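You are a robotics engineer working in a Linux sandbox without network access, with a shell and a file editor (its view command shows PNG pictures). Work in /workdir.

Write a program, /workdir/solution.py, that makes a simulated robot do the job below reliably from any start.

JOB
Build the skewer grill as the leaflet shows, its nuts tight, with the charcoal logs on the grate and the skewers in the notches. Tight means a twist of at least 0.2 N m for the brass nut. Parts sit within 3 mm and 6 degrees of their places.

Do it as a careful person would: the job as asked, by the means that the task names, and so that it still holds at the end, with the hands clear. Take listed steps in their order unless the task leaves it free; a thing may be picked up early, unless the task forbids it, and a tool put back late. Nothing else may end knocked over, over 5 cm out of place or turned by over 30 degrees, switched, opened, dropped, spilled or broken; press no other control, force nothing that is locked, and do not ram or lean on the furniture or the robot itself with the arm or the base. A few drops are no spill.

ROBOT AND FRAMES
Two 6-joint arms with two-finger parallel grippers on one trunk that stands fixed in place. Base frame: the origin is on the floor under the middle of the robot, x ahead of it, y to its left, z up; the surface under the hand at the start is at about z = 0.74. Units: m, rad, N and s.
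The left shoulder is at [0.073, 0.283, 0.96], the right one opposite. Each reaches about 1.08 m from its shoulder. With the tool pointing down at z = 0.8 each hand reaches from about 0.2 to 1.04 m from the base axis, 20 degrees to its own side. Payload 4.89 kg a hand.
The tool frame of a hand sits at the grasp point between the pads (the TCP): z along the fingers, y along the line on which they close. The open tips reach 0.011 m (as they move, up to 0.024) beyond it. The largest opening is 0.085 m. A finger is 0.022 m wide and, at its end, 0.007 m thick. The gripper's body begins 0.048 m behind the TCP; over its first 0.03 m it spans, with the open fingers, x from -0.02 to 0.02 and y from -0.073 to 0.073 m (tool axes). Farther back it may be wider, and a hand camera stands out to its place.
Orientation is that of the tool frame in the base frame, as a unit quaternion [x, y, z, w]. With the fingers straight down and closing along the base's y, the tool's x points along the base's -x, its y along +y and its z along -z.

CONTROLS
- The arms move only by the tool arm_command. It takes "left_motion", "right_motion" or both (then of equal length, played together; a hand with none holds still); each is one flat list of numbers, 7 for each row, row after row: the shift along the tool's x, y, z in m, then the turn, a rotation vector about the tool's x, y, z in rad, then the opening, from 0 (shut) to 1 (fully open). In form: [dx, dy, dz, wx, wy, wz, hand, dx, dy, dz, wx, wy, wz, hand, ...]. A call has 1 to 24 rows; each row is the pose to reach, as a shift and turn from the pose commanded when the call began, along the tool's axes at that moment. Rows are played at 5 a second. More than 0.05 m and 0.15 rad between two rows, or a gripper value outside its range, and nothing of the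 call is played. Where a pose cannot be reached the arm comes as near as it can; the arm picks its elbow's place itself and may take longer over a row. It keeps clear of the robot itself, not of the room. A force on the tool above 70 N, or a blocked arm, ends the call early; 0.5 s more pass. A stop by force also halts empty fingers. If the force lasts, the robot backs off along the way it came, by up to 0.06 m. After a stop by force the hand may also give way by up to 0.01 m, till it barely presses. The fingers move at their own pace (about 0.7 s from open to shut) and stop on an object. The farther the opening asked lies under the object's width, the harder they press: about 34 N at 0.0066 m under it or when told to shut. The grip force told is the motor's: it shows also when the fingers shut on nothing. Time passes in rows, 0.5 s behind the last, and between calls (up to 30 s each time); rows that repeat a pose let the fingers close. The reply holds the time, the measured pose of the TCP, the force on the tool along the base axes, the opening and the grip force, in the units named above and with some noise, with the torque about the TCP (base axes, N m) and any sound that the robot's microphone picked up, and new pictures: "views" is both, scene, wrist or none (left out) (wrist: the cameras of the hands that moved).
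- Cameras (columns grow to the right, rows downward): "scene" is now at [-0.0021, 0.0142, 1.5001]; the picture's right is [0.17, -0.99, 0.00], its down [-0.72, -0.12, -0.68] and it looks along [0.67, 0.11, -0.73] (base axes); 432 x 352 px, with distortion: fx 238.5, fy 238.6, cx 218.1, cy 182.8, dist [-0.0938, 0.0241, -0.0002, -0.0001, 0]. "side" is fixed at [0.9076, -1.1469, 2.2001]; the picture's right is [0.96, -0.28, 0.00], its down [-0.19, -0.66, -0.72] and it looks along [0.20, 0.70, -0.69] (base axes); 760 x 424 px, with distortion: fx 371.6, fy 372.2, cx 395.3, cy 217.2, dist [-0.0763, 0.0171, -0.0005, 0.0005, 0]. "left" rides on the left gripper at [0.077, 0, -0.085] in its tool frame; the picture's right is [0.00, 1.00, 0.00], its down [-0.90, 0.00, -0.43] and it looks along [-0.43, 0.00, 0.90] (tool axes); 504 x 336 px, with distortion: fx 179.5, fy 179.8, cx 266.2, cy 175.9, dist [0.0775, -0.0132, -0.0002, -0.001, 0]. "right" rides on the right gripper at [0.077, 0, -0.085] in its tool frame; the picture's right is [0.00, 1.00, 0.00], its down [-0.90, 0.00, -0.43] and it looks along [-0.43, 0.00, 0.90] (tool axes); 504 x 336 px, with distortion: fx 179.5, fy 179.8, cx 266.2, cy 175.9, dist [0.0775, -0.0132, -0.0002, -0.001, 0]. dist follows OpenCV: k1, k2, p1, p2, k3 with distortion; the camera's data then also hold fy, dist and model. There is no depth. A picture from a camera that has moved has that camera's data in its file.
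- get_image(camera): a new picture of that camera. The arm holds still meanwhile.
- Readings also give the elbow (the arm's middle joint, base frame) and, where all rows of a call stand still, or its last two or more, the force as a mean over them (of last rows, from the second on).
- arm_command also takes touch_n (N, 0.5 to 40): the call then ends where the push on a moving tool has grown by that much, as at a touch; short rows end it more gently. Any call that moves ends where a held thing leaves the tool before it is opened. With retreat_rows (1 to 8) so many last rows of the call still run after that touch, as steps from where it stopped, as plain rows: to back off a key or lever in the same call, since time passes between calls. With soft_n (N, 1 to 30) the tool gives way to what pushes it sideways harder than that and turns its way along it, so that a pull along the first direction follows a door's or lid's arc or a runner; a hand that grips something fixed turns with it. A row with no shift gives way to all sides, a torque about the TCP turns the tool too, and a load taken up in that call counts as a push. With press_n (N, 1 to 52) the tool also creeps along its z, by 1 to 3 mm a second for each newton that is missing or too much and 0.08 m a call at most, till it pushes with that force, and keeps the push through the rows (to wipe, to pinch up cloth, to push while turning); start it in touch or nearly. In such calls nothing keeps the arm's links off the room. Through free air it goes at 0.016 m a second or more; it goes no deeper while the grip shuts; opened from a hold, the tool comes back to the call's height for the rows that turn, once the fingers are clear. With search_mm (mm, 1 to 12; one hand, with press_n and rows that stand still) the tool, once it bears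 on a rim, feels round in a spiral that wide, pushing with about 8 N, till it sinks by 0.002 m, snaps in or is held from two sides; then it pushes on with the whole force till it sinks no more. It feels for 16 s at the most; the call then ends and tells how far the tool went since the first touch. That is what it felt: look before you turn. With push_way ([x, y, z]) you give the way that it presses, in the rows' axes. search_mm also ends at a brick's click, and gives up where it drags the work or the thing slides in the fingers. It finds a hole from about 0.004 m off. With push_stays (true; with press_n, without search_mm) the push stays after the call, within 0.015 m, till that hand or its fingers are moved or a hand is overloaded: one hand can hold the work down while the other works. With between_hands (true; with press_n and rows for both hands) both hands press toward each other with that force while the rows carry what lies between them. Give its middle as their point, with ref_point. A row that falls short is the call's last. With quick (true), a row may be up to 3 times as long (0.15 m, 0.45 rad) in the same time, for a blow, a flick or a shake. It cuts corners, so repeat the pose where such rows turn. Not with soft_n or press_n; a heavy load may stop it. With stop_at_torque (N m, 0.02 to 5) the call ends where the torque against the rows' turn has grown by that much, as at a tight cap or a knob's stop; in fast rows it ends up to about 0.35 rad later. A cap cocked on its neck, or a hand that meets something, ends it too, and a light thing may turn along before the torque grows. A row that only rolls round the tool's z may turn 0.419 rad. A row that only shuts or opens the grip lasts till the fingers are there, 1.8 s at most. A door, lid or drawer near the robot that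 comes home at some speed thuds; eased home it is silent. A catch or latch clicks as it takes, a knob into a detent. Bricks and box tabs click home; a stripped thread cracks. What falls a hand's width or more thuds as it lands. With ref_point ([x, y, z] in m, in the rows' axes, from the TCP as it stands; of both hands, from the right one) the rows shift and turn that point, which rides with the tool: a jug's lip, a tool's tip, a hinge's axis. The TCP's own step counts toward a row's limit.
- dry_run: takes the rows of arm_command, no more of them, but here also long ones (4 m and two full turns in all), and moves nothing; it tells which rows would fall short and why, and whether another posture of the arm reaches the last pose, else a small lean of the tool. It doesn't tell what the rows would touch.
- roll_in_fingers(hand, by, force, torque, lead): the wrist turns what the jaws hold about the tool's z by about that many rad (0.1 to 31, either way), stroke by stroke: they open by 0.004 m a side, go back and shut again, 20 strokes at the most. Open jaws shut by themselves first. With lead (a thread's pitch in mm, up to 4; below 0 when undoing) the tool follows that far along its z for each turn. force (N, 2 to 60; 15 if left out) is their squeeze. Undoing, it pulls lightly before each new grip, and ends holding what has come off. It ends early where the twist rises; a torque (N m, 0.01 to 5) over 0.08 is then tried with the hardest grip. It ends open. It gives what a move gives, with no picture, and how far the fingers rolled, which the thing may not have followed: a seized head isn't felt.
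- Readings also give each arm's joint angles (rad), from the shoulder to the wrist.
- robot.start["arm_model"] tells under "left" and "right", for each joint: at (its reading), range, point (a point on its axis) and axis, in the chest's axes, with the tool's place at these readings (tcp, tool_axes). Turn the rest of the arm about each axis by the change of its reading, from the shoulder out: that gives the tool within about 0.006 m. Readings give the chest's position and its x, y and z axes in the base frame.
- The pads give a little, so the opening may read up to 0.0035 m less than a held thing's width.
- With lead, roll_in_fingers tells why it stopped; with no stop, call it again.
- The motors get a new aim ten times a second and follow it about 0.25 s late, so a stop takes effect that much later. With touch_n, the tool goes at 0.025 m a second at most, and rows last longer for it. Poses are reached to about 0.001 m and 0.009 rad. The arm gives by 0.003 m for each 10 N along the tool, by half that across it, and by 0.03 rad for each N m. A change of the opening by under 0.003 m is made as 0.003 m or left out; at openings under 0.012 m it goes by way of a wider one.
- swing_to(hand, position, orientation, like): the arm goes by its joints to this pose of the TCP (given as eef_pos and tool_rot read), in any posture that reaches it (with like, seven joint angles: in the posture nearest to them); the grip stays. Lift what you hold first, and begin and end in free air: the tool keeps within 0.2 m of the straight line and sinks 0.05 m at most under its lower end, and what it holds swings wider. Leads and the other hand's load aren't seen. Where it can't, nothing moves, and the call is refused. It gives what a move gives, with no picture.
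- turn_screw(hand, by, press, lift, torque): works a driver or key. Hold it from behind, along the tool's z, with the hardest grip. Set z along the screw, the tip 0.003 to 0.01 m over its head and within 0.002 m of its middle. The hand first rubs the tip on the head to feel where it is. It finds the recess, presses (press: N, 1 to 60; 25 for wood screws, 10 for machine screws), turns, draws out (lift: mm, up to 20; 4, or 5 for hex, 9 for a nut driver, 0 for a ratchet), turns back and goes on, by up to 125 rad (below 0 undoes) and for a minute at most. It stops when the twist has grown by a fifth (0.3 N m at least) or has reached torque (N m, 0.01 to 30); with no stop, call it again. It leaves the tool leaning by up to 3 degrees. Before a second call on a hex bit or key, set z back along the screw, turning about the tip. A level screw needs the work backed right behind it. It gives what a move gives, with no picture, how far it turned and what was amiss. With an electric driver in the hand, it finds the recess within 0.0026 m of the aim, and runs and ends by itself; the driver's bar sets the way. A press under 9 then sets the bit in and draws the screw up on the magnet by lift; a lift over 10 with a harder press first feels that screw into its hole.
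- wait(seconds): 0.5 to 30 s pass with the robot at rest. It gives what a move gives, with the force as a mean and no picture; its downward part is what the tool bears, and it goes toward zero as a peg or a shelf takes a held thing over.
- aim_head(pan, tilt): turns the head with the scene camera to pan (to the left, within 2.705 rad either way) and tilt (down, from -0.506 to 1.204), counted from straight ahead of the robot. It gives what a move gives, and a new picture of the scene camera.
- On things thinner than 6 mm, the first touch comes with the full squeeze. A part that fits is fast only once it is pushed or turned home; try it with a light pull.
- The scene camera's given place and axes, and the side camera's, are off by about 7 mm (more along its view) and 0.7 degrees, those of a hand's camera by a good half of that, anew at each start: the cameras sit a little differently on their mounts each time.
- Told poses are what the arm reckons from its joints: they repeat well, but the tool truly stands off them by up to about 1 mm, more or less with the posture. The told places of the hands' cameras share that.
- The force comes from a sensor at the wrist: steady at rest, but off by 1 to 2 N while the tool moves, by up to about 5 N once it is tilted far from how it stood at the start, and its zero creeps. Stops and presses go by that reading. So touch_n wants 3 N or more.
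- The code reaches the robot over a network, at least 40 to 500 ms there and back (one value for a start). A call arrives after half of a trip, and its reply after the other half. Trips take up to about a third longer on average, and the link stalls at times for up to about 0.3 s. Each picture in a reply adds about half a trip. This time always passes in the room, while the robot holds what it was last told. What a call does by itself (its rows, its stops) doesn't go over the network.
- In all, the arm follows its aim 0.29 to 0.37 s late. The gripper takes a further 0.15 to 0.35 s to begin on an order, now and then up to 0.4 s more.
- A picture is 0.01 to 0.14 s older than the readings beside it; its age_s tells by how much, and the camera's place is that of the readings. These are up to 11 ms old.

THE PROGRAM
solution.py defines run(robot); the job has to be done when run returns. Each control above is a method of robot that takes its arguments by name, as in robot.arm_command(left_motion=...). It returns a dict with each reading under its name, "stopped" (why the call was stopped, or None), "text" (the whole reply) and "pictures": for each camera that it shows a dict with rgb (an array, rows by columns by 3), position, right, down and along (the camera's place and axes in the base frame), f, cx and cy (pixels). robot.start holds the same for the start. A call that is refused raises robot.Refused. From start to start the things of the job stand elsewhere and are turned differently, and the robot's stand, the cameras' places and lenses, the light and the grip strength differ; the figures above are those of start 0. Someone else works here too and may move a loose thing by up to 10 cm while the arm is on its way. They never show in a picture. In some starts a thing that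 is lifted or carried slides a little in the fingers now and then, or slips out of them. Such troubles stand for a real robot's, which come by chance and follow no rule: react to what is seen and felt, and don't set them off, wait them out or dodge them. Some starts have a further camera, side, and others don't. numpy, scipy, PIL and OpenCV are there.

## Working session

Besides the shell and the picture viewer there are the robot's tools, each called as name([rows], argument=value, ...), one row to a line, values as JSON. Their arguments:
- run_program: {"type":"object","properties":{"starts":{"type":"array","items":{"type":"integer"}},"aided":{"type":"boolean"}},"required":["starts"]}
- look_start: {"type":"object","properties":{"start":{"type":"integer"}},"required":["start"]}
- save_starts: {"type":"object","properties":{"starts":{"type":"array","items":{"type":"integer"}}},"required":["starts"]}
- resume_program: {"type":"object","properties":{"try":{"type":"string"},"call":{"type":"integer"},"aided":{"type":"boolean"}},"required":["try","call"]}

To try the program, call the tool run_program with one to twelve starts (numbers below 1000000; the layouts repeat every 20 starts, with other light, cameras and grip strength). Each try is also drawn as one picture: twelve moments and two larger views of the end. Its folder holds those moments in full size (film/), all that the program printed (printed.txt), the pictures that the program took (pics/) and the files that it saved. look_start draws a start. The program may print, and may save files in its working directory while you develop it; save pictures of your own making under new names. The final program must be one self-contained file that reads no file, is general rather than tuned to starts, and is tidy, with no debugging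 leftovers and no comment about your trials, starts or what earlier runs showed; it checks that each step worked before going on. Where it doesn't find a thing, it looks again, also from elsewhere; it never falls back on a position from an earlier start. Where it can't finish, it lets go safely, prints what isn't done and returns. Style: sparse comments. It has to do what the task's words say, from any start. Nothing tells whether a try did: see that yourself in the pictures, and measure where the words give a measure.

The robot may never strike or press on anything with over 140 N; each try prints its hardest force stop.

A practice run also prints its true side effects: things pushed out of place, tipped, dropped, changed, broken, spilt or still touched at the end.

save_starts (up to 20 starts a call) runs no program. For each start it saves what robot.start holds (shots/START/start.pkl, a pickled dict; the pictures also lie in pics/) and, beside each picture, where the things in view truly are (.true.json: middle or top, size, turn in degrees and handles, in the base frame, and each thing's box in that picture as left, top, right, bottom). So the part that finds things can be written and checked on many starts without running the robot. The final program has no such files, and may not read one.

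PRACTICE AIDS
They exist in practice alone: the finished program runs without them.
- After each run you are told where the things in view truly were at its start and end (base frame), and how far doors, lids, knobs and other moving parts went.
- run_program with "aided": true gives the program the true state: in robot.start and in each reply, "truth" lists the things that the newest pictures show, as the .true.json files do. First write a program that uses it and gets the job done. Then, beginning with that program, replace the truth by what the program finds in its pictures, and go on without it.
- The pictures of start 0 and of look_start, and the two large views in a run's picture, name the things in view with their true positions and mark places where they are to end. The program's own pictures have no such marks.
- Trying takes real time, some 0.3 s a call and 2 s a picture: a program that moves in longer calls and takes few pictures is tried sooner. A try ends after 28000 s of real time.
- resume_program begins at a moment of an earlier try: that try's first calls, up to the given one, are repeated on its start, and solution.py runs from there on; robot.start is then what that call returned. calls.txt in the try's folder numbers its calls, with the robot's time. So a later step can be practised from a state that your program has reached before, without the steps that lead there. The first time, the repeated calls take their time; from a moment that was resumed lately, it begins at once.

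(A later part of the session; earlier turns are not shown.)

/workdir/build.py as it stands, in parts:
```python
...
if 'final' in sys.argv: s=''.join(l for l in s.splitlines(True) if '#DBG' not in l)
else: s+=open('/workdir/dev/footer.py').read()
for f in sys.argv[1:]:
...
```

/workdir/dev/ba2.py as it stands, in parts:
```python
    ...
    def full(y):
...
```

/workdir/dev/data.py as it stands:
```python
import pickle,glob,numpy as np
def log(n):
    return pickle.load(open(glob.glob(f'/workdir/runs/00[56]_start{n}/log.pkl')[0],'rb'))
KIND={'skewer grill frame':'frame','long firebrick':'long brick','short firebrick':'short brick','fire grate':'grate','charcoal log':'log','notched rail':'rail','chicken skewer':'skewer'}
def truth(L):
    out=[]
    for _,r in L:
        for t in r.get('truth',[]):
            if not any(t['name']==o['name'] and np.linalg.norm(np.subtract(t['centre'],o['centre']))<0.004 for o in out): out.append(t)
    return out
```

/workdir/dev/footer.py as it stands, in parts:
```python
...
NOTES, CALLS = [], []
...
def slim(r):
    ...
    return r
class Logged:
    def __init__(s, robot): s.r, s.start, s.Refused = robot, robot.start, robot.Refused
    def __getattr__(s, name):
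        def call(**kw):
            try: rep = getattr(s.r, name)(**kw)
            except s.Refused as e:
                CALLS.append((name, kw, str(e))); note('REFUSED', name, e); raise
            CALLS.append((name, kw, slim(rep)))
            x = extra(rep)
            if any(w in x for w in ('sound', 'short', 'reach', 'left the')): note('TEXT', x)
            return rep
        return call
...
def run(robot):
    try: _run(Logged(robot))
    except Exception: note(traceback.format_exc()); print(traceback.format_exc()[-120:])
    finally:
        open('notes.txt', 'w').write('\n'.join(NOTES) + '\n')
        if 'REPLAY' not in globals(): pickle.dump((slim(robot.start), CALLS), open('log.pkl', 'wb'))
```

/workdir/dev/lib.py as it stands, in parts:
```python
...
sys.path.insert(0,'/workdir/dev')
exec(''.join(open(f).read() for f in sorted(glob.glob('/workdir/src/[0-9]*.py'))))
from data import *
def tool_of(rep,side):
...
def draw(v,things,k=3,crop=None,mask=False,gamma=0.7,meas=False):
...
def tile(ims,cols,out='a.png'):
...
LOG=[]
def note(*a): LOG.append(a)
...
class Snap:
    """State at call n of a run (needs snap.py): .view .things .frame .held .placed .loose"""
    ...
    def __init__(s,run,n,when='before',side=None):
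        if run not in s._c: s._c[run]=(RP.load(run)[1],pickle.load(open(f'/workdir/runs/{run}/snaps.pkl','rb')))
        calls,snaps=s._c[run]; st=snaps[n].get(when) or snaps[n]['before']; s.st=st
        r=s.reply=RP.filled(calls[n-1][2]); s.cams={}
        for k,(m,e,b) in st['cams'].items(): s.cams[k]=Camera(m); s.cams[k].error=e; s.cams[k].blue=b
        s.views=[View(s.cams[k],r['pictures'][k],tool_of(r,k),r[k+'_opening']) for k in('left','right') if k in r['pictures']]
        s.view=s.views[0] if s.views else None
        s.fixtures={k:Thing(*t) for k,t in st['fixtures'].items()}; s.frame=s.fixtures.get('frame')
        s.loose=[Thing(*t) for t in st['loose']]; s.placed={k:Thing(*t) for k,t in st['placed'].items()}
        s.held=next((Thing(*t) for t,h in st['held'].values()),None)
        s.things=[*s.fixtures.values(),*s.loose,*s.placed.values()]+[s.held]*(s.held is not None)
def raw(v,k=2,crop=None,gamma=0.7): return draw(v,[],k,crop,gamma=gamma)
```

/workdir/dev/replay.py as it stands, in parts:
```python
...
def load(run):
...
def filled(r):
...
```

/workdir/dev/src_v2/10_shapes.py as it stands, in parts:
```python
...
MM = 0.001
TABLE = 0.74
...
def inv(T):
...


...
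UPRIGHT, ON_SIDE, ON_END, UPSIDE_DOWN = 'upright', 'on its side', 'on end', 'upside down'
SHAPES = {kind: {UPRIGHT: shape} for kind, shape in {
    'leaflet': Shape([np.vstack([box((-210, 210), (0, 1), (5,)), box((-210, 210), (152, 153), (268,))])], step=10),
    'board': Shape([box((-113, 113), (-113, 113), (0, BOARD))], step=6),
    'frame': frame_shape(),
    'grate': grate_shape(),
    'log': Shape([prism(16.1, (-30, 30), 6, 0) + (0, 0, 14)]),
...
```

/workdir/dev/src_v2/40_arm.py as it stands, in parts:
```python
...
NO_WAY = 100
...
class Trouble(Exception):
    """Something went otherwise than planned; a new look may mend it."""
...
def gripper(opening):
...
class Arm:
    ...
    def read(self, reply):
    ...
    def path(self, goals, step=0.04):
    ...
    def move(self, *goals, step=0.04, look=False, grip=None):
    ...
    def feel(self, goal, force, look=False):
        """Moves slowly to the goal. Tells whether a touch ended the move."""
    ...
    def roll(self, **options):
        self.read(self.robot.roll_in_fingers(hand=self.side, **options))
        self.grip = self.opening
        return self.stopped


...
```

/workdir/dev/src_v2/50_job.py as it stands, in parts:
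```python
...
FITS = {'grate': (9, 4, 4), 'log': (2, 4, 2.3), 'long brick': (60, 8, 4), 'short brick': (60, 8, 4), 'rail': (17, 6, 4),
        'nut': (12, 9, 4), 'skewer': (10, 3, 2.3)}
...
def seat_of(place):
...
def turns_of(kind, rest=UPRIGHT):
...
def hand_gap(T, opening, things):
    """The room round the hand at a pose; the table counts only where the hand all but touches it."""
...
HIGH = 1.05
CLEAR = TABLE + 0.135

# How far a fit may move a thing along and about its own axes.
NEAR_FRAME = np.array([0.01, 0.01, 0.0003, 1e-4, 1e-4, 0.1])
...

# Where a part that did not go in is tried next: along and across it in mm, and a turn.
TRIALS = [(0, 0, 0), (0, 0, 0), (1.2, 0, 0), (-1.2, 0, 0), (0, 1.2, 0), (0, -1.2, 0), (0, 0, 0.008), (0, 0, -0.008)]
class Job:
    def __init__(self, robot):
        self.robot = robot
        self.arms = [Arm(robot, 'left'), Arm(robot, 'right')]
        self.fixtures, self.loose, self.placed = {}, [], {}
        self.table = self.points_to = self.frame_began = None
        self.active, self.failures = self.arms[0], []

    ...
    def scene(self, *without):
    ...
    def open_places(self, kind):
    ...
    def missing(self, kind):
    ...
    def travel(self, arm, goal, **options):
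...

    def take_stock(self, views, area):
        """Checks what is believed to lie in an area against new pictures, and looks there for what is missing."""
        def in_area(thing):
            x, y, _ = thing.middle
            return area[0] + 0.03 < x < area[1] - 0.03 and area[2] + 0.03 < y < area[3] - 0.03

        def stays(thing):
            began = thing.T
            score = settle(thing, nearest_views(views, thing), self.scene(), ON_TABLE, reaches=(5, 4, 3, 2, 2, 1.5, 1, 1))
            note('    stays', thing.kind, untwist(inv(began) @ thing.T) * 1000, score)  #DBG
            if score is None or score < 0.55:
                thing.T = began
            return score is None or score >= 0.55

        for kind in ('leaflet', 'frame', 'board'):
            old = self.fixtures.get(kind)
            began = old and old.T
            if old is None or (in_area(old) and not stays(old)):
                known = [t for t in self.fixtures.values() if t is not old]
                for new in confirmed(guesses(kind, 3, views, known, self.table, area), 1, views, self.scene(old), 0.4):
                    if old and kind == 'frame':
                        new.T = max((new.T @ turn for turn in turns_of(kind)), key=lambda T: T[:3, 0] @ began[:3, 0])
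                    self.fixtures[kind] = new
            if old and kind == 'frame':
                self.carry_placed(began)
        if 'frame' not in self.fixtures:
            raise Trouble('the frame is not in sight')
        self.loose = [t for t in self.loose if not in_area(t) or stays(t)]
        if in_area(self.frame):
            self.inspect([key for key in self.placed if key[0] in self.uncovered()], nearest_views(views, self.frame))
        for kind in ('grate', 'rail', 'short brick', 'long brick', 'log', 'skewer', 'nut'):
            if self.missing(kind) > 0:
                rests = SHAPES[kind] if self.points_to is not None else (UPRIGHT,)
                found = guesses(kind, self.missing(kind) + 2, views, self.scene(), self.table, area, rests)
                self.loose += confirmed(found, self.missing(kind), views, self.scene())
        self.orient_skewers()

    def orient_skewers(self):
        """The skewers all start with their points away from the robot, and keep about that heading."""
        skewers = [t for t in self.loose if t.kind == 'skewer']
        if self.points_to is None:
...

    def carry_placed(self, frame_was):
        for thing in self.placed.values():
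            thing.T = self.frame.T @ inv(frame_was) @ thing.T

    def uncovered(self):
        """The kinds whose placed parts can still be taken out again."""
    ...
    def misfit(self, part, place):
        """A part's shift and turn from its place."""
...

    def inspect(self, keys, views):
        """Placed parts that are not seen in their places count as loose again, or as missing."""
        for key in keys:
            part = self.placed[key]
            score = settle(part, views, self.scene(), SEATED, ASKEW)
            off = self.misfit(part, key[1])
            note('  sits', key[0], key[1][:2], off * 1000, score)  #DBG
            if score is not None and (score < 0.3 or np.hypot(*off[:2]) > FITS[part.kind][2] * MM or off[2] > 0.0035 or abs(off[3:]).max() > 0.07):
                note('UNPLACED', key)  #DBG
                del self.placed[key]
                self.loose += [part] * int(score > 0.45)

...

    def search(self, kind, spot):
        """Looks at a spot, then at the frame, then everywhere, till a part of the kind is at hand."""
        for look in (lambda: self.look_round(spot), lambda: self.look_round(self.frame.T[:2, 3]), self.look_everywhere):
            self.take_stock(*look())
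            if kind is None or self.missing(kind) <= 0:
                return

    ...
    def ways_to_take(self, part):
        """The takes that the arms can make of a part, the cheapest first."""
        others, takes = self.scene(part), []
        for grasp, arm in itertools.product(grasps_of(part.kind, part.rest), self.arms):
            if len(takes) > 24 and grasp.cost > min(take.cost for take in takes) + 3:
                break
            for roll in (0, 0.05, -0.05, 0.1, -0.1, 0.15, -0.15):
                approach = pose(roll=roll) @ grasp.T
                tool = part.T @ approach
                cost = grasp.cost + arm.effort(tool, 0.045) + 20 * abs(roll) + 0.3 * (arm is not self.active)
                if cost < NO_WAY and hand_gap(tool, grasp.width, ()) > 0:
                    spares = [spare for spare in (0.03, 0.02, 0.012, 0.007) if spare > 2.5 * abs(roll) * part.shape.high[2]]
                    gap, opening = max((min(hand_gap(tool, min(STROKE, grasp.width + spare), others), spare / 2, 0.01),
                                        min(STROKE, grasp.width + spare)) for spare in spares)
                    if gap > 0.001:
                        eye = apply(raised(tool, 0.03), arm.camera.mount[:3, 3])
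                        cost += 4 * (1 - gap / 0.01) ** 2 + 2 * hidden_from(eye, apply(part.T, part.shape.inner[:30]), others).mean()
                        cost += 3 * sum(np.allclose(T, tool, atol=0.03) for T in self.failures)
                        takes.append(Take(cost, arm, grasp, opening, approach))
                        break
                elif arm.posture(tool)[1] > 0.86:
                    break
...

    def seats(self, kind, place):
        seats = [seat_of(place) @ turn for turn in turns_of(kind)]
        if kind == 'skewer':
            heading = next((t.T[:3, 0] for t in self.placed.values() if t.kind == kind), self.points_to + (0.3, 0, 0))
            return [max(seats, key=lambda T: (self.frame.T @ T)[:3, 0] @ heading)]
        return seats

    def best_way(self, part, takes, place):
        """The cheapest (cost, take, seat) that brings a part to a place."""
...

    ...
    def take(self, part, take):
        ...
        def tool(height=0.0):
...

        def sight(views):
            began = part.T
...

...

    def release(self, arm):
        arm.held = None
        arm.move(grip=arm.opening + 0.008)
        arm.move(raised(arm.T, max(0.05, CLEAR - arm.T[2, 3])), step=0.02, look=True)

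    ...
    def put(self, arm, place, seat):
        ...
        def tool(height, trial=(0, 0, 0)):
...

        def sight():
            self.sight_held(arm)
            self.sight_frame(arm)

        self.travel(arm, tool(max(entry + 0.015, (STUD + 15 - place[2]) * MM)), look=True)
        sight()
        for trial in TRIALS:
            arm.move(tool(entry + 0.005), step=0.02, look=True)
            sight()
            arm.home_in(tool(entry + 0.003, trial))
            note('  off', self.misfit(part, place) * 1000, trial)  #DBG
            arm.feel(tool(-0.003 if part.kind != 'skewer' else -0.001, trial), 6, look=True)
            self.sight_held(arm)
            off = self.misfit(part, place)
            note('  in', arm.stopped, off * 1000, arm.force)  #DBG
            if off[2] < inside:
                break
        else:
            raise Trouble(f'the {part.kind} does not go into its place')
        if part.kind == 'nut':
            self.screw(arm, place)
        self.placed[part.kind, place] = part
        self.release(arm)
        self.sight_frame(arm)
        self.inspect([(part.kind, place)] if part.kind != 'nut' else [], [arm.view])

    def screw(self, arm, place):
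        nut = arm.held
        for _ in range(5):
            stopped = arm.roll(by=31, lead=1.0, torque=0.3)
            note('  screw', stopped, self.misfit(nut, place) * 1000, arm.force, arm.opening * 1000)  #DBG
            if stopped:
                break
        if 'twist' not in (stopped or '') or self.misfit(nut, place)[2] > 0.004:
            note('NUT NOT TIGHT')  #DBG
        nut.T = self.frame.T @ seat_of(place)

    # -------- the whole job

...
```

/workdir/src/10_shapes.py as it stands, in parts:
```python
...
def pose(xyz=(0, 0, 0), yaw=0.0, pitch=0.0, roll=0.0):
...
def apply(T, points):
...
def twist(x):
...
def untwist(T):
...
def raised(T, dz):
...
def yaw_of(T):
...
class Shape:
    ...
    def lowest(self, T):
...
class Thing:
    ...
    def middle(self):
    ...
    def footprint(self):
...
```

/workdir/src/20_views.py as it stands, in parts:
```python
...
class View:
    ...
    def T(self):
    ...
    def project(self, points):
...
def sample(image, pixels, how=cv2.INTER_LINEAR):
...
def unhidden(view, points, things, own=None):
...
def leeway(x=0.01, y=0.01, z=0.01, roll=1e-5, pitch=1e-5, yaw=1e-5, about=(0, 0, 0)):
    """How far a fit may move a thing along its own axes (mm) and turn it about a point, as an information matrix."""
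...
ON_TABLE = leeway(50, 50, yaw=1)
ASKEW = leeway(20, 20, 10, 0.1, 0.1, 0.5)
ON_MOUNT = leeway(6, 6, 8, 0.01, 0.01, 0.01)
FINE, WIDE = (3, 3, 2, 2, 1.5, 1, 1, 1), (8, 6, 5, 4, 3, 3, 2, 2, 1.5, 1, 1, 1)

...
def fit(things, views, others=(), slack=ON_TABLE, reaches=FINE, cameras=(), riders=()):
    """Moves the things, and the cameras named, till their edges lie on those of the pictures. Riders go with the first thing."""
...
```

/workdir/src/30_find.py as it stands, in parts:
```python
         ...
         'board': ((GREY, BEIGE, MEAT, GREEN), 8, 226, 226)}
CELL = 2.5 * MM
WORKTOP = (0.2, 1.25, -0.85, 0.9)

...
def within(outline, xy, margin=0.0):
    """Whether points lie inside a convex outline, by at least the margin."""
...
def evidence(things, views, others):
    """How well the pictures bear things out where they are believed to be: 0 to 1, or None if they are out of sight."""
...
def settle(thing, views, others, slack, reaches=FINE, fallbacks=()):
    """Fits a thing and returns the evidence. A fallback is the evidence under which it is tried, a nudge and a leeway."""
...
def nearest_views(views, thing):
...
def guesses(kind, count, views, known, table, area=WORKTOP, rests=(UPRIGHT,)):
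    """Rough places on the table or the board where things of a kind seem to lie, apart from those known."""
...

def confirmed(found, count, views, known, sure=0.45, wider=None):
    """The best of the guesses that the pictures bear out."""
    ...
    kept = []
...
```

```bash
cd /workdir && cat > dev/ed.py <<'E'
def sub(f,a,b,n=1):
    f='/workdir/src/'+{10:'10_shapes',20:'20_views',30:'30_find',40:'40_arm',50:'50_job'}[f]+'.py'
    s=open(f).read(); assert s.count(a)>=1,(f,a); assert n==0 or s.count(a)==1,('many',a); open(f,'w').write(s.replace(a,b))
def between(f,a,b,new):
    """Replaces from the start of a up to the start of b (None: the end)."""
    f='/workdir/src/'+{10:'10_shapes',20:'20_views',30:'30_find',40:'40_arm',50:'50_job'}[f]+'.py'
    s=open(f).read(); assert s.count(a)==1,(s.count(a),a); i=s.index(a); j=len(s) if b is None else s.index(b,i+1)
    open(f,'w').write(s[:i]+new+s[j:])
E
cd dev && python3 - <<'E'
from ed import *
between(30,"def confirmed(",None,'''def confirmed(found, count, views, known, table):
    """The best of the guesses that the pictures bear out."""
    scores = {t: settle(t, nearest_views(views, t), known, ON_TABLE, ROUGH) or 0 for t in found}
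    note('    confirmed', [(t.kind, t.rest[-4:], *(t.middle * 1000).round().astype(int).tolist(), round(float(s), 2)) for t, s in scores.items() if s > 0.3])  #DBG
    kept = []
    for thing in sorted(found, key=lambda t: -scores[t]):
        if (scores[thing] > SURE.get(thing.kind, 0.5) and within(table, thing.middle[:2])
                and not any(within(t.footprint(), thing.middle[:2], -0.003) for t in kept)):
            kept.append(thing)
    return kept[:count]


def find_point(skewer, views, others):
    """Turns a skewer's axes end for end where the pictures show that its stick tapers at the other end."""
    along, across_ = np.meshgrid(np.r_[77:87, 92:102], np.arange(-6, 6.1, 0.5))
    vote = 0
    for view, end in itertools.product(views, (1, -1)):
        points = apply(skewer.T, np.stack([end * along, across_, np.full(along.shape, 11)], -1) * MM)
        if unhidden(view, points[::12, ::19].reshape(-1, 3), [t for t in others if t is not skewer]).all():
            red, _, blue = sample(view.rgb, view.project(points)).astype(float).transpose(2, 0, 1)
            wood = (red - blue) - (red - blue)[[0, -1]].mean(0)
            shaft, tip = wood[:, :10].sum(), wood[:, 10:].sum()
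            if shaft > 1000:
                vote += end * np.clip(0.58 - tip / shaft, -0.3, 0.3) / np.linalg.norm(view.T[:3, 3] - points[0, 0]) ** 2
    note('    point', vote)  #DBG
    if vote < 0:
        skewer.T = skewer.T @ pose(yaw=np.pi)
    return vote < 0
''')
sub(30,"CELL = 2.5 * MM\n","# The evidence from which a thing counts as found, where that isn't 0.5.\nSURE = {'leaflet': 0.4, 'frame': 0.4, 'board': 0.4, 'long brick': 0.65, 'short brick': 0.6, 'grate': 0.55, 'rail': 0.55}\nCELL = 2.5 * MM\n")
sub(20,"FINE, WIDE = (3, 3, 2, 2, 1.5, 1, 1, 1), (8,","\n# How far from the model's edges the picture is searched, round by round: pixels.\nFINE, ROUGH, WIDE = (3, 3, 2, 2, 1.5, 1, 1, 1), (5, 4, 3, 2, 2, 1.5, 1, 1), (8,")

between(50,"# How far a fit may move","# Where a part that did not",'''TIGHT = 0.32

NEAR_FRAME = leeway(5, 5, 0.3, 1e-4, 1e-4, 0.03)
GRIPPED = leeway(3, 1, 0.1, 5e-4, 1e-3, 0.02)
SEATED = leeway(5, 5, 0.2, 0.002, 0.002, 0.1)

''')
sub(50,"CLEAR = TABLE + 0.135\n\nTIGHT","CLEAR = TABLE + 0.135\nTIGHT")
sub(50,"self.table = self.points_to = self.frame_began = None","self.table = self.frame_began = None")
between(50,"    def take_stock(","    def carry_placed",'''    def take_stock(self, views, area):
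        """Checks what is believed to lie in an area against new pictures, and looks there for what is missing."""
        def in_area(thing):
            x, y, _ = thing.middle
            return area[0] + 0.03 < x < area[1] - 0.03 and area[2] + 0.03 < y < area[3] - 0.03

        def stays(thing):
            began = thing.T
            score = settle(thing, nearest_views(views, thing), self.scene(), ON_TABLE, ROUGH)
            note('    stays', thing.kind, untwist(inv(began) @ thing.T) * 1000, score)  #DBG
            if score is None or score < 0.6:
                thing.T = began
            return score is None or score >= 0.4

        for kind in ('leaflet', 'frame', 'board'):
            old = self.fixtures.get(kind)
            if old is None or (in_area(old) and not (self.frame_stays(nearest_views(views, old)) if kind == 'frame' else stays(old))):
                self.find_fixture(kind, views, area)
        if 'frame' not in self.fixtures:
            raise Trouble('the frame is not in sight')
        self.loose = [t for t in self.loose if not in_area(t) or stays(t)]
        if in_area(self.frame):
            self.inspect(nearest_views(views, self.frame))
        for kind in ('grate', 'rail', 'short brick', 'long brick', 'log', 'skewer', 'nut'):
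            if self.missing(kind) > 0:
                rests = (UPRIGHT,) if self.frame_began is None else SHAPES[kind]
                found = guesses(kind, self.missing(kind) + 2, views, self.scene(), self.table, area, rests)
                for part in confirmed(found, self.missing(kind), views, self.scene(), self.table):
                    self.loose.append(part)
                    if kind == 'skewer':
                        find_point(part, views, self.scene())

    def find_fixture(self, kind, views, area):
        old = self.fixtures.get(kind)
        known = [t for t in self.fixtures.values() if t is not old]
        for new in confirmed(guesses(kind, 3, views, known, self.table, area), 1, views, known, self.table):
            self.fixtures[kind] = new
            if old and kind == 'frame':
                new.T = max((new.T @ turn for turn in turns_of(kind)), key=lambda T: T[:3, 0] @ old.T[:3, 0])
                self.carry_placed(old.T)

''')
sub(50,"        for thing in self.placed.values():\n            thing.T = self.frame.T @ inv(frame_was) @ thing.T","        for part in self.placed.values():\n            part.T = self.frame.T @ inv(frame_was) @ part.T")
between(50,"    def inspect(","    def search(",'''    def inspect(self, views):
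        """Placed parts that are not seen in their places count as loose again, or as missing."""
        for (kind, place), part in list(self.placed.items()):
            if kind in self.uncovered():
                part.T = max((self.frame.T @ seat_of(place) @ turn for turn in turns_of(kind)), key=lambda T: T[:3, 0] @ part.T[:3, 0])
                score = settle(part, views, self.scene(), SEATED, ROUGH, [(0.7, np.eye(4), ASKEW)])
                off = self.misfit(part, place)
                note('  sits', kind, place[:2], off * 1000, score)  #DBG
                if score is not None and (score < 0.35 or np.hypot(*off[:2]) > FITS[kind][2] * MM or off[2] > 0.003 or abs(off[3:]).max() > 0.08):
                    note('UNPLACED', kind, place)  #DBG
                    del self.placed[kind, place]
                    self.loose += [part] * int(score > 0.5)

    def frame_stays(self, views):
        """Fits the frame, together with the finished steps that give good edges. Tells whether it was there."""
        frame, began = self.frame, self.frame.T
        seats = {part: inv(began) @ part.T for part in self.placed.values()}
        riders = [t for t in seats if t.kind in ('grate', 'long brick', 'short brick', 'rail') and not self.open_places(t.kind)]
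        frame.T = pose((*began[:2, 3], TABLE), yaw_of(began))
        self.carry_placed(began)
        fit([frame], views, self.scene(), NEAR_FRAME, riders=riders)
        score = evidence([frame, *riders], views, self.scene())
        note('  frame', untwist(inv(began) @ frame.T) * 1000, score)  #DBG
        there = score is None or score > 0.45
        frame.T = frame.T if there else began
        for part, seat in seats.items():
            part.T = frame.T @ seat
        return there

    def sight_frame(self, arm):
        if not self.frame_stays([arm.view]):
            raise Trouble('the frame is not where it was')

    def sight_held(self, arm):
        """Once lifted, a part mostly slides down in the fingers, or swings about them if it is held off its middle."""
        pads = inv(arm.hold)[:3, 3]
        sliding = leeway(0.1, 0.2, 0.5 if arm.held.kind == 'skewer' else 5, 5e-4, 0.003 + abs(pads[0]), 0.004, pads)
        loose = leeway(5, 0.3, 10, 1e-3, 0.2, 0.01, pads)
        fallbacks = [(0.8, pose((0, 0, -drop)), sliding) for drop in (0.006, 0.012)]
        fallbacks += [(0.55, pose(pads, pitch=swing) @ pose(-pads), loose) for swing in (0, 0.2, -0.2, 0.45, -0.45)]
        score = settle(arm.held, [arm.view], (), sliding, FINE, fallbacks)
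        note('  held', untwist(inv(arm.hold) @ inv(arm.T) @ arm.held.T) * 1000, score, 'F', arm.force, 'open', arm.opening * 1000)  #DBG
        if score is not None and score < 0.35:
            arm.held.T = arm.T @ arm.hold
            raise Trouble(f'the {arm.held.kind} does not sit in the fingers as it should')
        arm.hold = inv(arm.T) @ arm.held.T

''')
sub(50,'''                if cost < NO_WAY and hand_gap(tool, grasp.width, ()) > 0:
                    spares = [spare for spare in (0.03, 0.02, 0.012, 0.007) if spare > 2.5 * abs(roll) * part.shape.high[2]]
''','''                spares = [spare for spare in (0.03, 0.02, 0.012, 0.007) if spare > 2.5 * abs(roll) * part.shape.high[2]]
                if cost < NO_WAY and spares and hand_gap(tool, grasp.width, ()) > 0:
''')
between(50,"    def seats(","    def best_way",'''    def seats(self, kind, place):
        """The ways round in which a part may sit; the skewers all point the same way."""
        seats = [seat_of(place) @ turn for turn in turns_of(kind)]
        skewers = [t for t in self.placed.values() if t.kind == kind == 'skewer']
        return [T for T in seats if all((self.frame.T @ T)[:3, 0] @ t.T[:3, 0] > 0 for t in skewers[:1])]

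''')
between(50,"        def sight(views):","    def release(",'''        def sight():
            began = part.T
            score = settle(part, [arm.view], self.scene(), ON_TABLE)
            note('  part', untwist(inv(began) @ part.T) * 1000, score)  #DBG
            if score is not None and score < 0.45:
                self.loose.remove(part)
                raise Trouble(f'the {part.kind} is not where it was')

        self.failures.append(tool())
        tips = gripper(grasp.width).lowest(tool())
        low = apply(part.T, part.shape.corners)[:, 2].max() + 0.015 - tips
        self.travel(arm, tool(max(CLEAR - tips, low + 0.02)), look=True, grip=max(opening, 0.06))
        sight()
        arm.move(tool(low), look=True, grip=opening)
        sight()
        if part.kind == 'skewer' and find_point(part, [arm.view], self.scene()):
            raise Trouble('the skewer points the other way')
        arm.move(tool(low - 0.008))
        if arm.feel(tool(), 6, look=True) and arm.T[2, 3] > tool(0.003)[2, 3]:
            raise Trouble(f'the fingers met something beside the {part.kind}')
        sight()
        arm.move(grip=0, look=True)
        note('  shut', arm.opening * 1000, arm.force, untwist(inv(tool()) @ arm.T) * 1000)  #DBG
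        if not max(0.002, grasp.width - 0.006) < arm.opening < grasp.width + 0.003:
            arm.move(grip=opening)
            raise Trouble(f'the fingers did not close on the {part.kind}')
        part.T = arm.T @ twist(untwist(inv(arm.T) @ tool()) * (1, 0, 1, 0, 1, 0)) @ inv(grasp.T)
        began = part.T  #DBG
        fit([part], [arm.view], self.scene(), GRIPPED, (2, 1.5, 1, 1))
        note('  gripped', untwist(inv(began) @ part.T) * 1000)  #DBG
        self.loose.remove(part)
        arm.held, arm.hold = part, inv(arm.T) @ part.T
        if arm.feel(raised(arm.T, 0.03), 15, look=True):
            self.release(arm)
            raise Trouble(f'the {part.kind} is caught')
        self.sight_held(arm)

''')
sub(50,"arm.move(raised(arm.T, max(0.05, CLEAR - arm.T[2, 3])), step=0.02, look=True)","arm.move(raised(arm.T, max(0.05, CLEAR - arm.T[2, 3])), step=0.02)")
between(50,"            arm.feel(tool(-0.003 if","    # -------- the whole job",'''            arm.feel(tool(-0.003, trial), 6)
            off = self.misfit(part, place)
            note('  in', arm.stopped, off * 1000, arm.force)  #DBG
            if off[2] < inside:
                break
        else:
            raise Trouble(f'the {part.kind} does not go into its place')
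        if part.kind == 'nut':
            self.screw(arm)
        part.T = self.frame.T @ seat
        self.placed[part.kind, place] = part
        self.release(arm)

    def screw(self, arm):
        """Runs the nut down till the twist rises, which takes some six turns; else it is taken off again."""
        def turn(way, most, **options):
            rolled = 0
            for _ in range(5):
                rolled += abs(arm.roll(by=way * min(31, most + 1 - rolled), lead=way * 1.0, **options))
                note('  screw', arm.stopped, rolled, arm.T[2, 3] * 1000, arm.force, arm.opening * 1000)  #DBG
                if arm.stopped or rolled > most:
                    break
            return rolled

        rolled = turn(1, 55, torque=TIGHT)
        if rolled > 25 and 'twist' in (arm.stopped or ''):
            return
        turn(-1, rolled + 12)
        if abs(arm.opening - 0.024) < 0.003:
            arm.move(grip=0)
        else:
            self.release(arm)
        raise Trouble('the nut did not run down its stud')

''')
sub(40,'''        self.read(self.robot.roll_in_fingers(hand=self.side, **options))
        self.grip = self.opening
        return self.stopped
''','''        reply = self.robot.roll_in_fingers(hand=self.side, **options)
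        self.read(reply)
        self.grip = self.opening
        return reply.get('fingers rolled', 0)
''')
E
cd .. && python3 - <<'E'
s=open('dev/footer.py').read()
s=s.replace('''class Logged:''','''JOBS, SNAPS = [], {}
_init = Job.__init__
def _init2(s, *a): JOBS.append(s); _init(s, *a)
Job.__init__ = _init2
def state(job):
    f = lambda t: (t.kind, t.T.copy(), t.rest)
    return dict(fixtures={k: f(t) for k, t in job.fixtures.items()}, loose=[f(t) for t in job.loose], placed={k: f(t) for k, t in job.placed.items()},
        held={a.side: (f(a.held), a.hold.copy()) for a in job.arms if a.held}, cams={a.side: (a.camera.mount, a.camera.error.copy(), a.camera.blue) for a in job.arms},
        table=job.table, active=job.active.side, frame_began=job.frame_began, failures=list(job.failures))
class Logged:''')
s=s.replace('''        def call(**kw):
''','''        def call(**kw):
            if JOBS: SNAPS[len(CALLS)] = state(JOBS[0])
''')
s=s.replace("pickle.dump((slim(robot.start), CALLS), open('log.pkl', 'wb'))","pickle.dump((slim(robot.start), CALLS), open('log.pkl', 'wb')); pickle.dump(SNAPS, open('states.pkl', 'wb'))")
open('dev/footer.py','w').write(s)
s=open('dev/lib.py').read()
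s=s.replace('''        if run not in s._c: s._c[run]=(RP.load(run)[1],pickle.load(open(f'/workdir/runs/{run}/snaps.pkl','rb')))
        calls,snaps=s._c[run]; st=snaps[n].get(when) or snaps[n]['before']; s.st=st
''','''        old=os.path.exists(f'/workdir/runs/{run}/snaps.pkl')
        if run not in s._c: s._c[run]=(RP.load(run)[1],pickle.load(open(f'/workdir/runs/{run}/'+('snaps' if old else 'states')+'.pkl','rb')))
        calls,snaps=s._c[run]; st=s.st=(snaps[n].get(when) or snaps[n]['before']) if old else snaps[n-1 if when=='before' or n not in snaps else n]
''')
s=s.replace('''        s.things=[*s.fixtures''','''        for k,(t,h) in st['held'].items(): s.held.T=tool_of(r,k)@h; s.hold=h
        s.things=[*s.fixtures''')
s+='''def job_at(run,n,when='before'):
    """A Job in the state of call n, with the active arm reading that call's reply (no robot behind it)."""
    s=Snap(run,n,when)
    class R: pass
    R.start=RP.filled(RP.load(run)[0]) if run not in job_at.st else job_at.st[run]; job_at.st[run]=R.start
    j=Job(R); j.fixtures,j.loose,j.placed,j.table=s.fixtures,s.loose,s.placed,s.st['table']; j.frame_began=s.st.get('frame_began',s.frame.T[:3,3])
    for a in j.arms:
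        a.camera=s.cams[a.side]; a.read(s.reply)
        if a.side in s.st['held']: a.held,a.hold=s.held,s.hold
        if a.side==s.st['active']: j.active=a
    return j
job_at.st={}
def views_at(run,ns,cams):
    out=[]
    for n in ns:
        for v in Snap(run,n).views: v.camera=next(c for c in cams if np.allclose(c.mount,v.camera.mount,atol=1e-9)) if not isinstance(cams,dict) else v.camera; out.append(v)
    return out
def show_log():
    for a in LOG: print(' '.join('%.3g' % x if isinstance(x, (float, np.floating)) else ' '.join('%.1f' % y for y in x).join('[]') if isinstance(x, np.ndarray) and x.ndim == 1 else str(x) for x in a)[:230])
    LOG.clear()
'''
open('dev/lib.py','w').write(s)
E
cd dev && export OMP_NUM_THREADS=1 OPENBLAS_NUM_THREADS=1 && cat > v3.py <<'E'
from lib import *
import re
# in-hand tracking and frame fits, replayed per carried part from the first sight on
def seq(run,a,b):
    hold=None
    for n in range(a,b):
        s=Snap(run,n)
        if not(s.view and s.held): continue
        j=job_at(run,n); arm=j.active
        if hold is None:
            began=arm.held.T; fit([arm.held],[arm.view],(),GRIPPED,(2,1.5,1,1)); hold=inv(arm.T)@arm.held.T; print(run,n,arm.held.kind,'gripped',untwist(inv(began)@arm.held.T)*1000); continue
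        if Snap._c[run][0][n-1][1].get('touch_n'): continue
        arm.hold=hold; arm.held.T=arm.T@hold
        try: j.sight_held(arm)
        except Trouble as e: print(e)
        hold=arm.hold; j.frame_stays([arm.view])
        h,f=LOG[-2],LOG[-1]; LOG.clear(); print('  ',n,h[1].round(1),round(h[2] or -1,2),'  frame',f[1].round(1),round(f[2] or -1,2))
for a,b in ((92,99),(315,320),(393,404),(432,441),(455,467),(475,480),(502,504),(558,565)): seq('009_start3',a,b)
for a,b in ((309,311),(357,359),(392,398),(406,408),(424,426)): seq('009_start1',a,b)
E
python3 v3.py
```

```text
009_start3 92 log gripped [ 0.08 -0.25  0.04  0.01  0.05 -5.47]
   93 [ 0.  -0.   0.4  0.   0.3  0.3] 0.8   frame [-0.9  0.1 -0.3  0.  -0.   1.5] 0.83
   94 [ 0.   0.   0.5  0.   0.1 -0.1] 0.74   frame [-0.  -0.3  0.2  0.   0.   0.6] 0.79
009_start3 315 short brick gripped [ 0.14  0.05 -0.01  0.02 -0.   -3.72]
   316 [ 0.1  0.1 -6.8  0.  -2.  -0.8] 1.0   frame [ 0.3 -0.2 -0.  -0.  -0.   1.5] 0.83
   317 [ 0.2  0.  -0.1  0.  -2.2 -0.4] 1.0   frame [ 0.2  0.1 -0.   0.   0.   1.3] 0.8
009_start3 393 nut gripped [ 0.08 -0.27 -0.    0.   -0.   -0.  ]
   394 [-0.  -0.  -2.5  0.   0.  -0. ] 1.0   frame [-0.5  0.4 -0.1 -0.  -0.  -0.2] 0.83
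   395 [ 0.  -0.   0.2 -0.  -0.   0. ] 1.0   frame [-0.4  0.4 -0.  -0.  -0.  -1.9] 0.75
   399 [-0.   0.  -0.   0.   0.1 -0. ] 1.0   frame [ 0.1 -0.1 -0.1 -0.  -0.   0.8] 0.75
009_start3 432 nut gripped [ 0.29 -0.19  0.   -0.   -0.01  0.  ]
   433 [ 0.  -0.  -0.2 -0.  -0.  -0. ] 1.0   frame [0.3 0.1 0.  0.  0.  0.6] 0.68
   434 [ 0.  -0.  -0.6 -0.  -0.  -0. ] 1.0   frame [  0.8  -0.    0.3  -0.    0.  -18.1] 0.74
   437 [ 0.  -0.   0.4 -0.  -0.1 -0. ] 0.83   frame [  0.8   0.6  -0.2   0.    0.  -20.4] 0.66
009_start3 455 skewer gripped [-0.21  0.03 -0.02 -0.   -0.   -1.35]
   456 [  0.5   0.1  -1.5   0.  -17.8  -0. ] 0.67   frame [ 0.1 -0.5 -0.3  0.   0.  -2.8] 0.75
   457 [ 0.1  0.3 -0.5  0.  -4.9 -1.9] 0.77   frame [-2.  -0.9 -0.3 -0.   0.   6.6] 0.73
   461 [-0.4  0.4  1.3  0.  15.  -3.7] 0.78   frame [-1.5 -0.5  0.1  0.  -0.   9.9] 0.74
   464 [-0.3 -0.4  0.9 -0.   9.5  3.2] 0.6   frame [-1.9 -1.2 -0.   0.  -0.   2.2] 0.8
009_start3 475 skewer gripped [ 0.13  0.38 -0.02 -0.    0.03  1.92]
   476 [  0.4  -0.1  -1.3  -0.  -13.4   0.5] 0.72   frame [-1.5 -1.5 -0.1 -0.  -0.   4.1] 0.74
   477 [ 0.   0.  -0.4  0.  -2.6 -0.3] 0.78   frame [-0.2  0.6 -0.4 -0.   0.  -0.6] 0.7
009_start3 502 skewer gripped [-0.04  0.36 -0.02 -0.    0.02 -1.61]
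   503 [  0.4   0.1  -1.3   0.  -13.4  -0.6] 0.68   frame [-0.1  0.4  0.1 -0.  -0.  -0.6] 0.81
009_start3 558 skewer gripped [-0.12 -0.31 -0.    0.    0.02  8.24]
   559 [ -3.2  -0.1  -3.3  -0.  108.7   0.8] 0.85   frame [-0.2  1.6  0.4 -0.  -0.  -3. ] 0.84
   560 [-0.   0.  -0.  -0.   0.9 -0.2] 0.77   frame [ 0.6 -0.  -0.5 -0.  -0.  -1.9] 0.78
009_start1 309 long brick gripped [ 2.48  0.3   0.02 -0.01 -0.05 -5.56]
   310 [-0.  -0.  -0.9  0.   0.1  0.1] 0.73   frame [ 0.1 -1.1 -0.5 -0.  -0.  -7.8] 0.77
009_start1 357 short brick gripped [-0.32 -0.01 -0.01  0.05  0.04 -4.1 ]
   358 [ 0.   0.  -0.3  0.  -0.3 -0.1] 0.96   frame [ -0.7   0.9  -0.2   0.   -0.  -10.1] 0.71
009_start1 392 rail gripped [-0.06 -0.51  0.02 -0.02 -0.2   2.86]
   393 [-0.2  0.1  2.1 -0.   8.  -0.8] 0.98   frame [-0.   0.4  0.1  0.   0.  -2.9] 0.73
009_start1 406 rail gripped [ 0.21 -0.2   0.02 -0.01 -0.2   1.56]
   407 [-0.5  0.1  4.   0.  15.3  0.1] 1.0   frame [  0.8   0.7  -0.3  -0.   -0.  -15.5] 0.71
009_start1 424 rail gripped [ 0.09  0.11  0.01  0.    0.07 -0.04]
   425 [ 0.3  0.1  2.7  0.  -9.5 -0.5] 0.89   frame [ 0.6  1.  -0.4  0.   0.   0.3] 0.7
```

```bash
cd /workdir/dev && export OMP_NUM_THREADS=1 OPENBLAS_NUM_THREADS=1 && python3 - <<'E'
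from ed import *
between(50,"        sliding = leeway(0.1,","        note('  held'",'''        sliding = leeway(0.1, 0.2, 5, 5e-4, 0.003 + abs(pads[0]), 0.004, pads)
        loose = leeway(5, 0.3, 10, 1e-3, 0.2, 0.01, pads)
        fallbacks = [(0.85, pose((0, 0, -drop)), sliding) for drop in (0.002, 0.007, 0.012) if arm.held.kind != 'skewer']
        fallbacks += [(0.5, pose(pads, pitch=swing) @ pose(-pads), loose) for swing in (0, 0.2, -0.2, 0.45, -0.45)]
        score = settle(arm.held, [arm.view], (), HELD, FINE[2:], fallbacks)
''')
sub(50,"SEATED = leeway(","HELD = leeway(0.1, 0.2, 0.1, 5e-4, 1e-3, 0.004)\nSEATED = leeway(")
E
python3 v3.py | cut -c1-62 | grep -v gripped | paste - - ; cat > v2.py <<'E'
from lib import *
ims=[]
run='009_start3'
for a,n in ((455,455),(455,457),(558,558),(558,559)):
    s0=Snap(run,a); s=Snap(run,n); fit([s0.held],[s0.view],(),GRIPPED); s.held.T=s.view.tool@inv(s0.view.tool)@s0.held.T
    print(evidence([s.held],[s.view],()))
    ims.append(draw(s.view,[s.held],k=4,crop=(225,0,305,200)))
tile(ims,4)
E
python3 v2.py
```

```text
   93 [-0.  -0.   0.   0.   0.   0.2] 0.82   frame [-0.9  0.1 	   94 [-0.   0.   0.   0.   0.  -0.1] 0.76   frame [-0.  -0.3 
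   316 [ 0.1  0.1 -6.9  0.  -2.  -0.8] 1.0   frame [ 0.3 -0.2 	   317 [ 0.   0.  -0.  -0.  -0.1 -0.4] 1.0   frame [ 0.2  0.1 
   394 [-0.  -0.  -2.5 -0.   0.  -0. ] 1.0   frame [-0.5  0.4 	   395 [-0. -0.  0.  0.  0.  0.] 1.0   frame [-0.4  0.4 -0.  -
   399 [-0. -0.  0. -0. -0.  0.] 1.0   frame [ 0.1 -0.1 -0.1 -	   433 [-0.  0. -0.  0. -0.  0.] 1.0   frame [0.3 0.1 0.  0.  
   434 [-0.  0. -0. -0. -0.  0.] 0.92   frame [  0.8  -0.    0	   437 [-0.  0. -0. -0. -0. -0.] 0.75   frame [  0.8   0.6  -0
   456 [ 0.   0.1 -0.  -0.   0.   1.9] 0.59   frame [ 0.1 -0.5	   457 [ 0.   0.1 -0.  -0.   0.1  1.9] 0.59   frame [-2.  -0.9
   461 [ 0.   0.1  0.  -0.   0.   1.2] 0.76   frame [-1.5 -0.5	   464 [-0. -0.  0.  0. -0. -2.] 0.58   frame [-1.9 -1.2 -0.  
   476 [ 0.  -0.1 -0.   0.   0.  -0.3] 0.69   frame [-1.5 -1.5	   477 [ 0.   0.  -0.  -0.   0.  -0.2] 0.65   frame [-0.2  0.6
   503 [-0.  0. -0. -0. -0.  1.] 0.62   frame [-0.1  0.4  0.1 	   559 [-0.  -0.   0.   0.  -0.  -0.3] 0.63   frame [-0.2  1.6
   560 [-0.   0.   0.  -0.  -0.   0.1] 0.62   frame [ 0.6 -0. 	   310 [ 0.  -0.  -0.   0.  -0.1 -0.3] 0.74   frame [ 0.1 -1.1
   358 [-0.   0.  -0.   0.  -0.1 -0.1] 0.96   frame [ -0.7   0	   393 [-0.  -0.   0.  -0.  -0.2  0.1] 0.99   frame [-0.   0.4
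   407 [-0.   0.1  0.   0.  -0.3  0.1] 0.99   frame [  0.8   0	   425 [-0.   0.   0.   0.   0.3 -0.3] 0.86   frame [ 0.6  1. 
0.5930232558139535
0.5697674418604651
0.7333333333333333
0.6888888888888889
```

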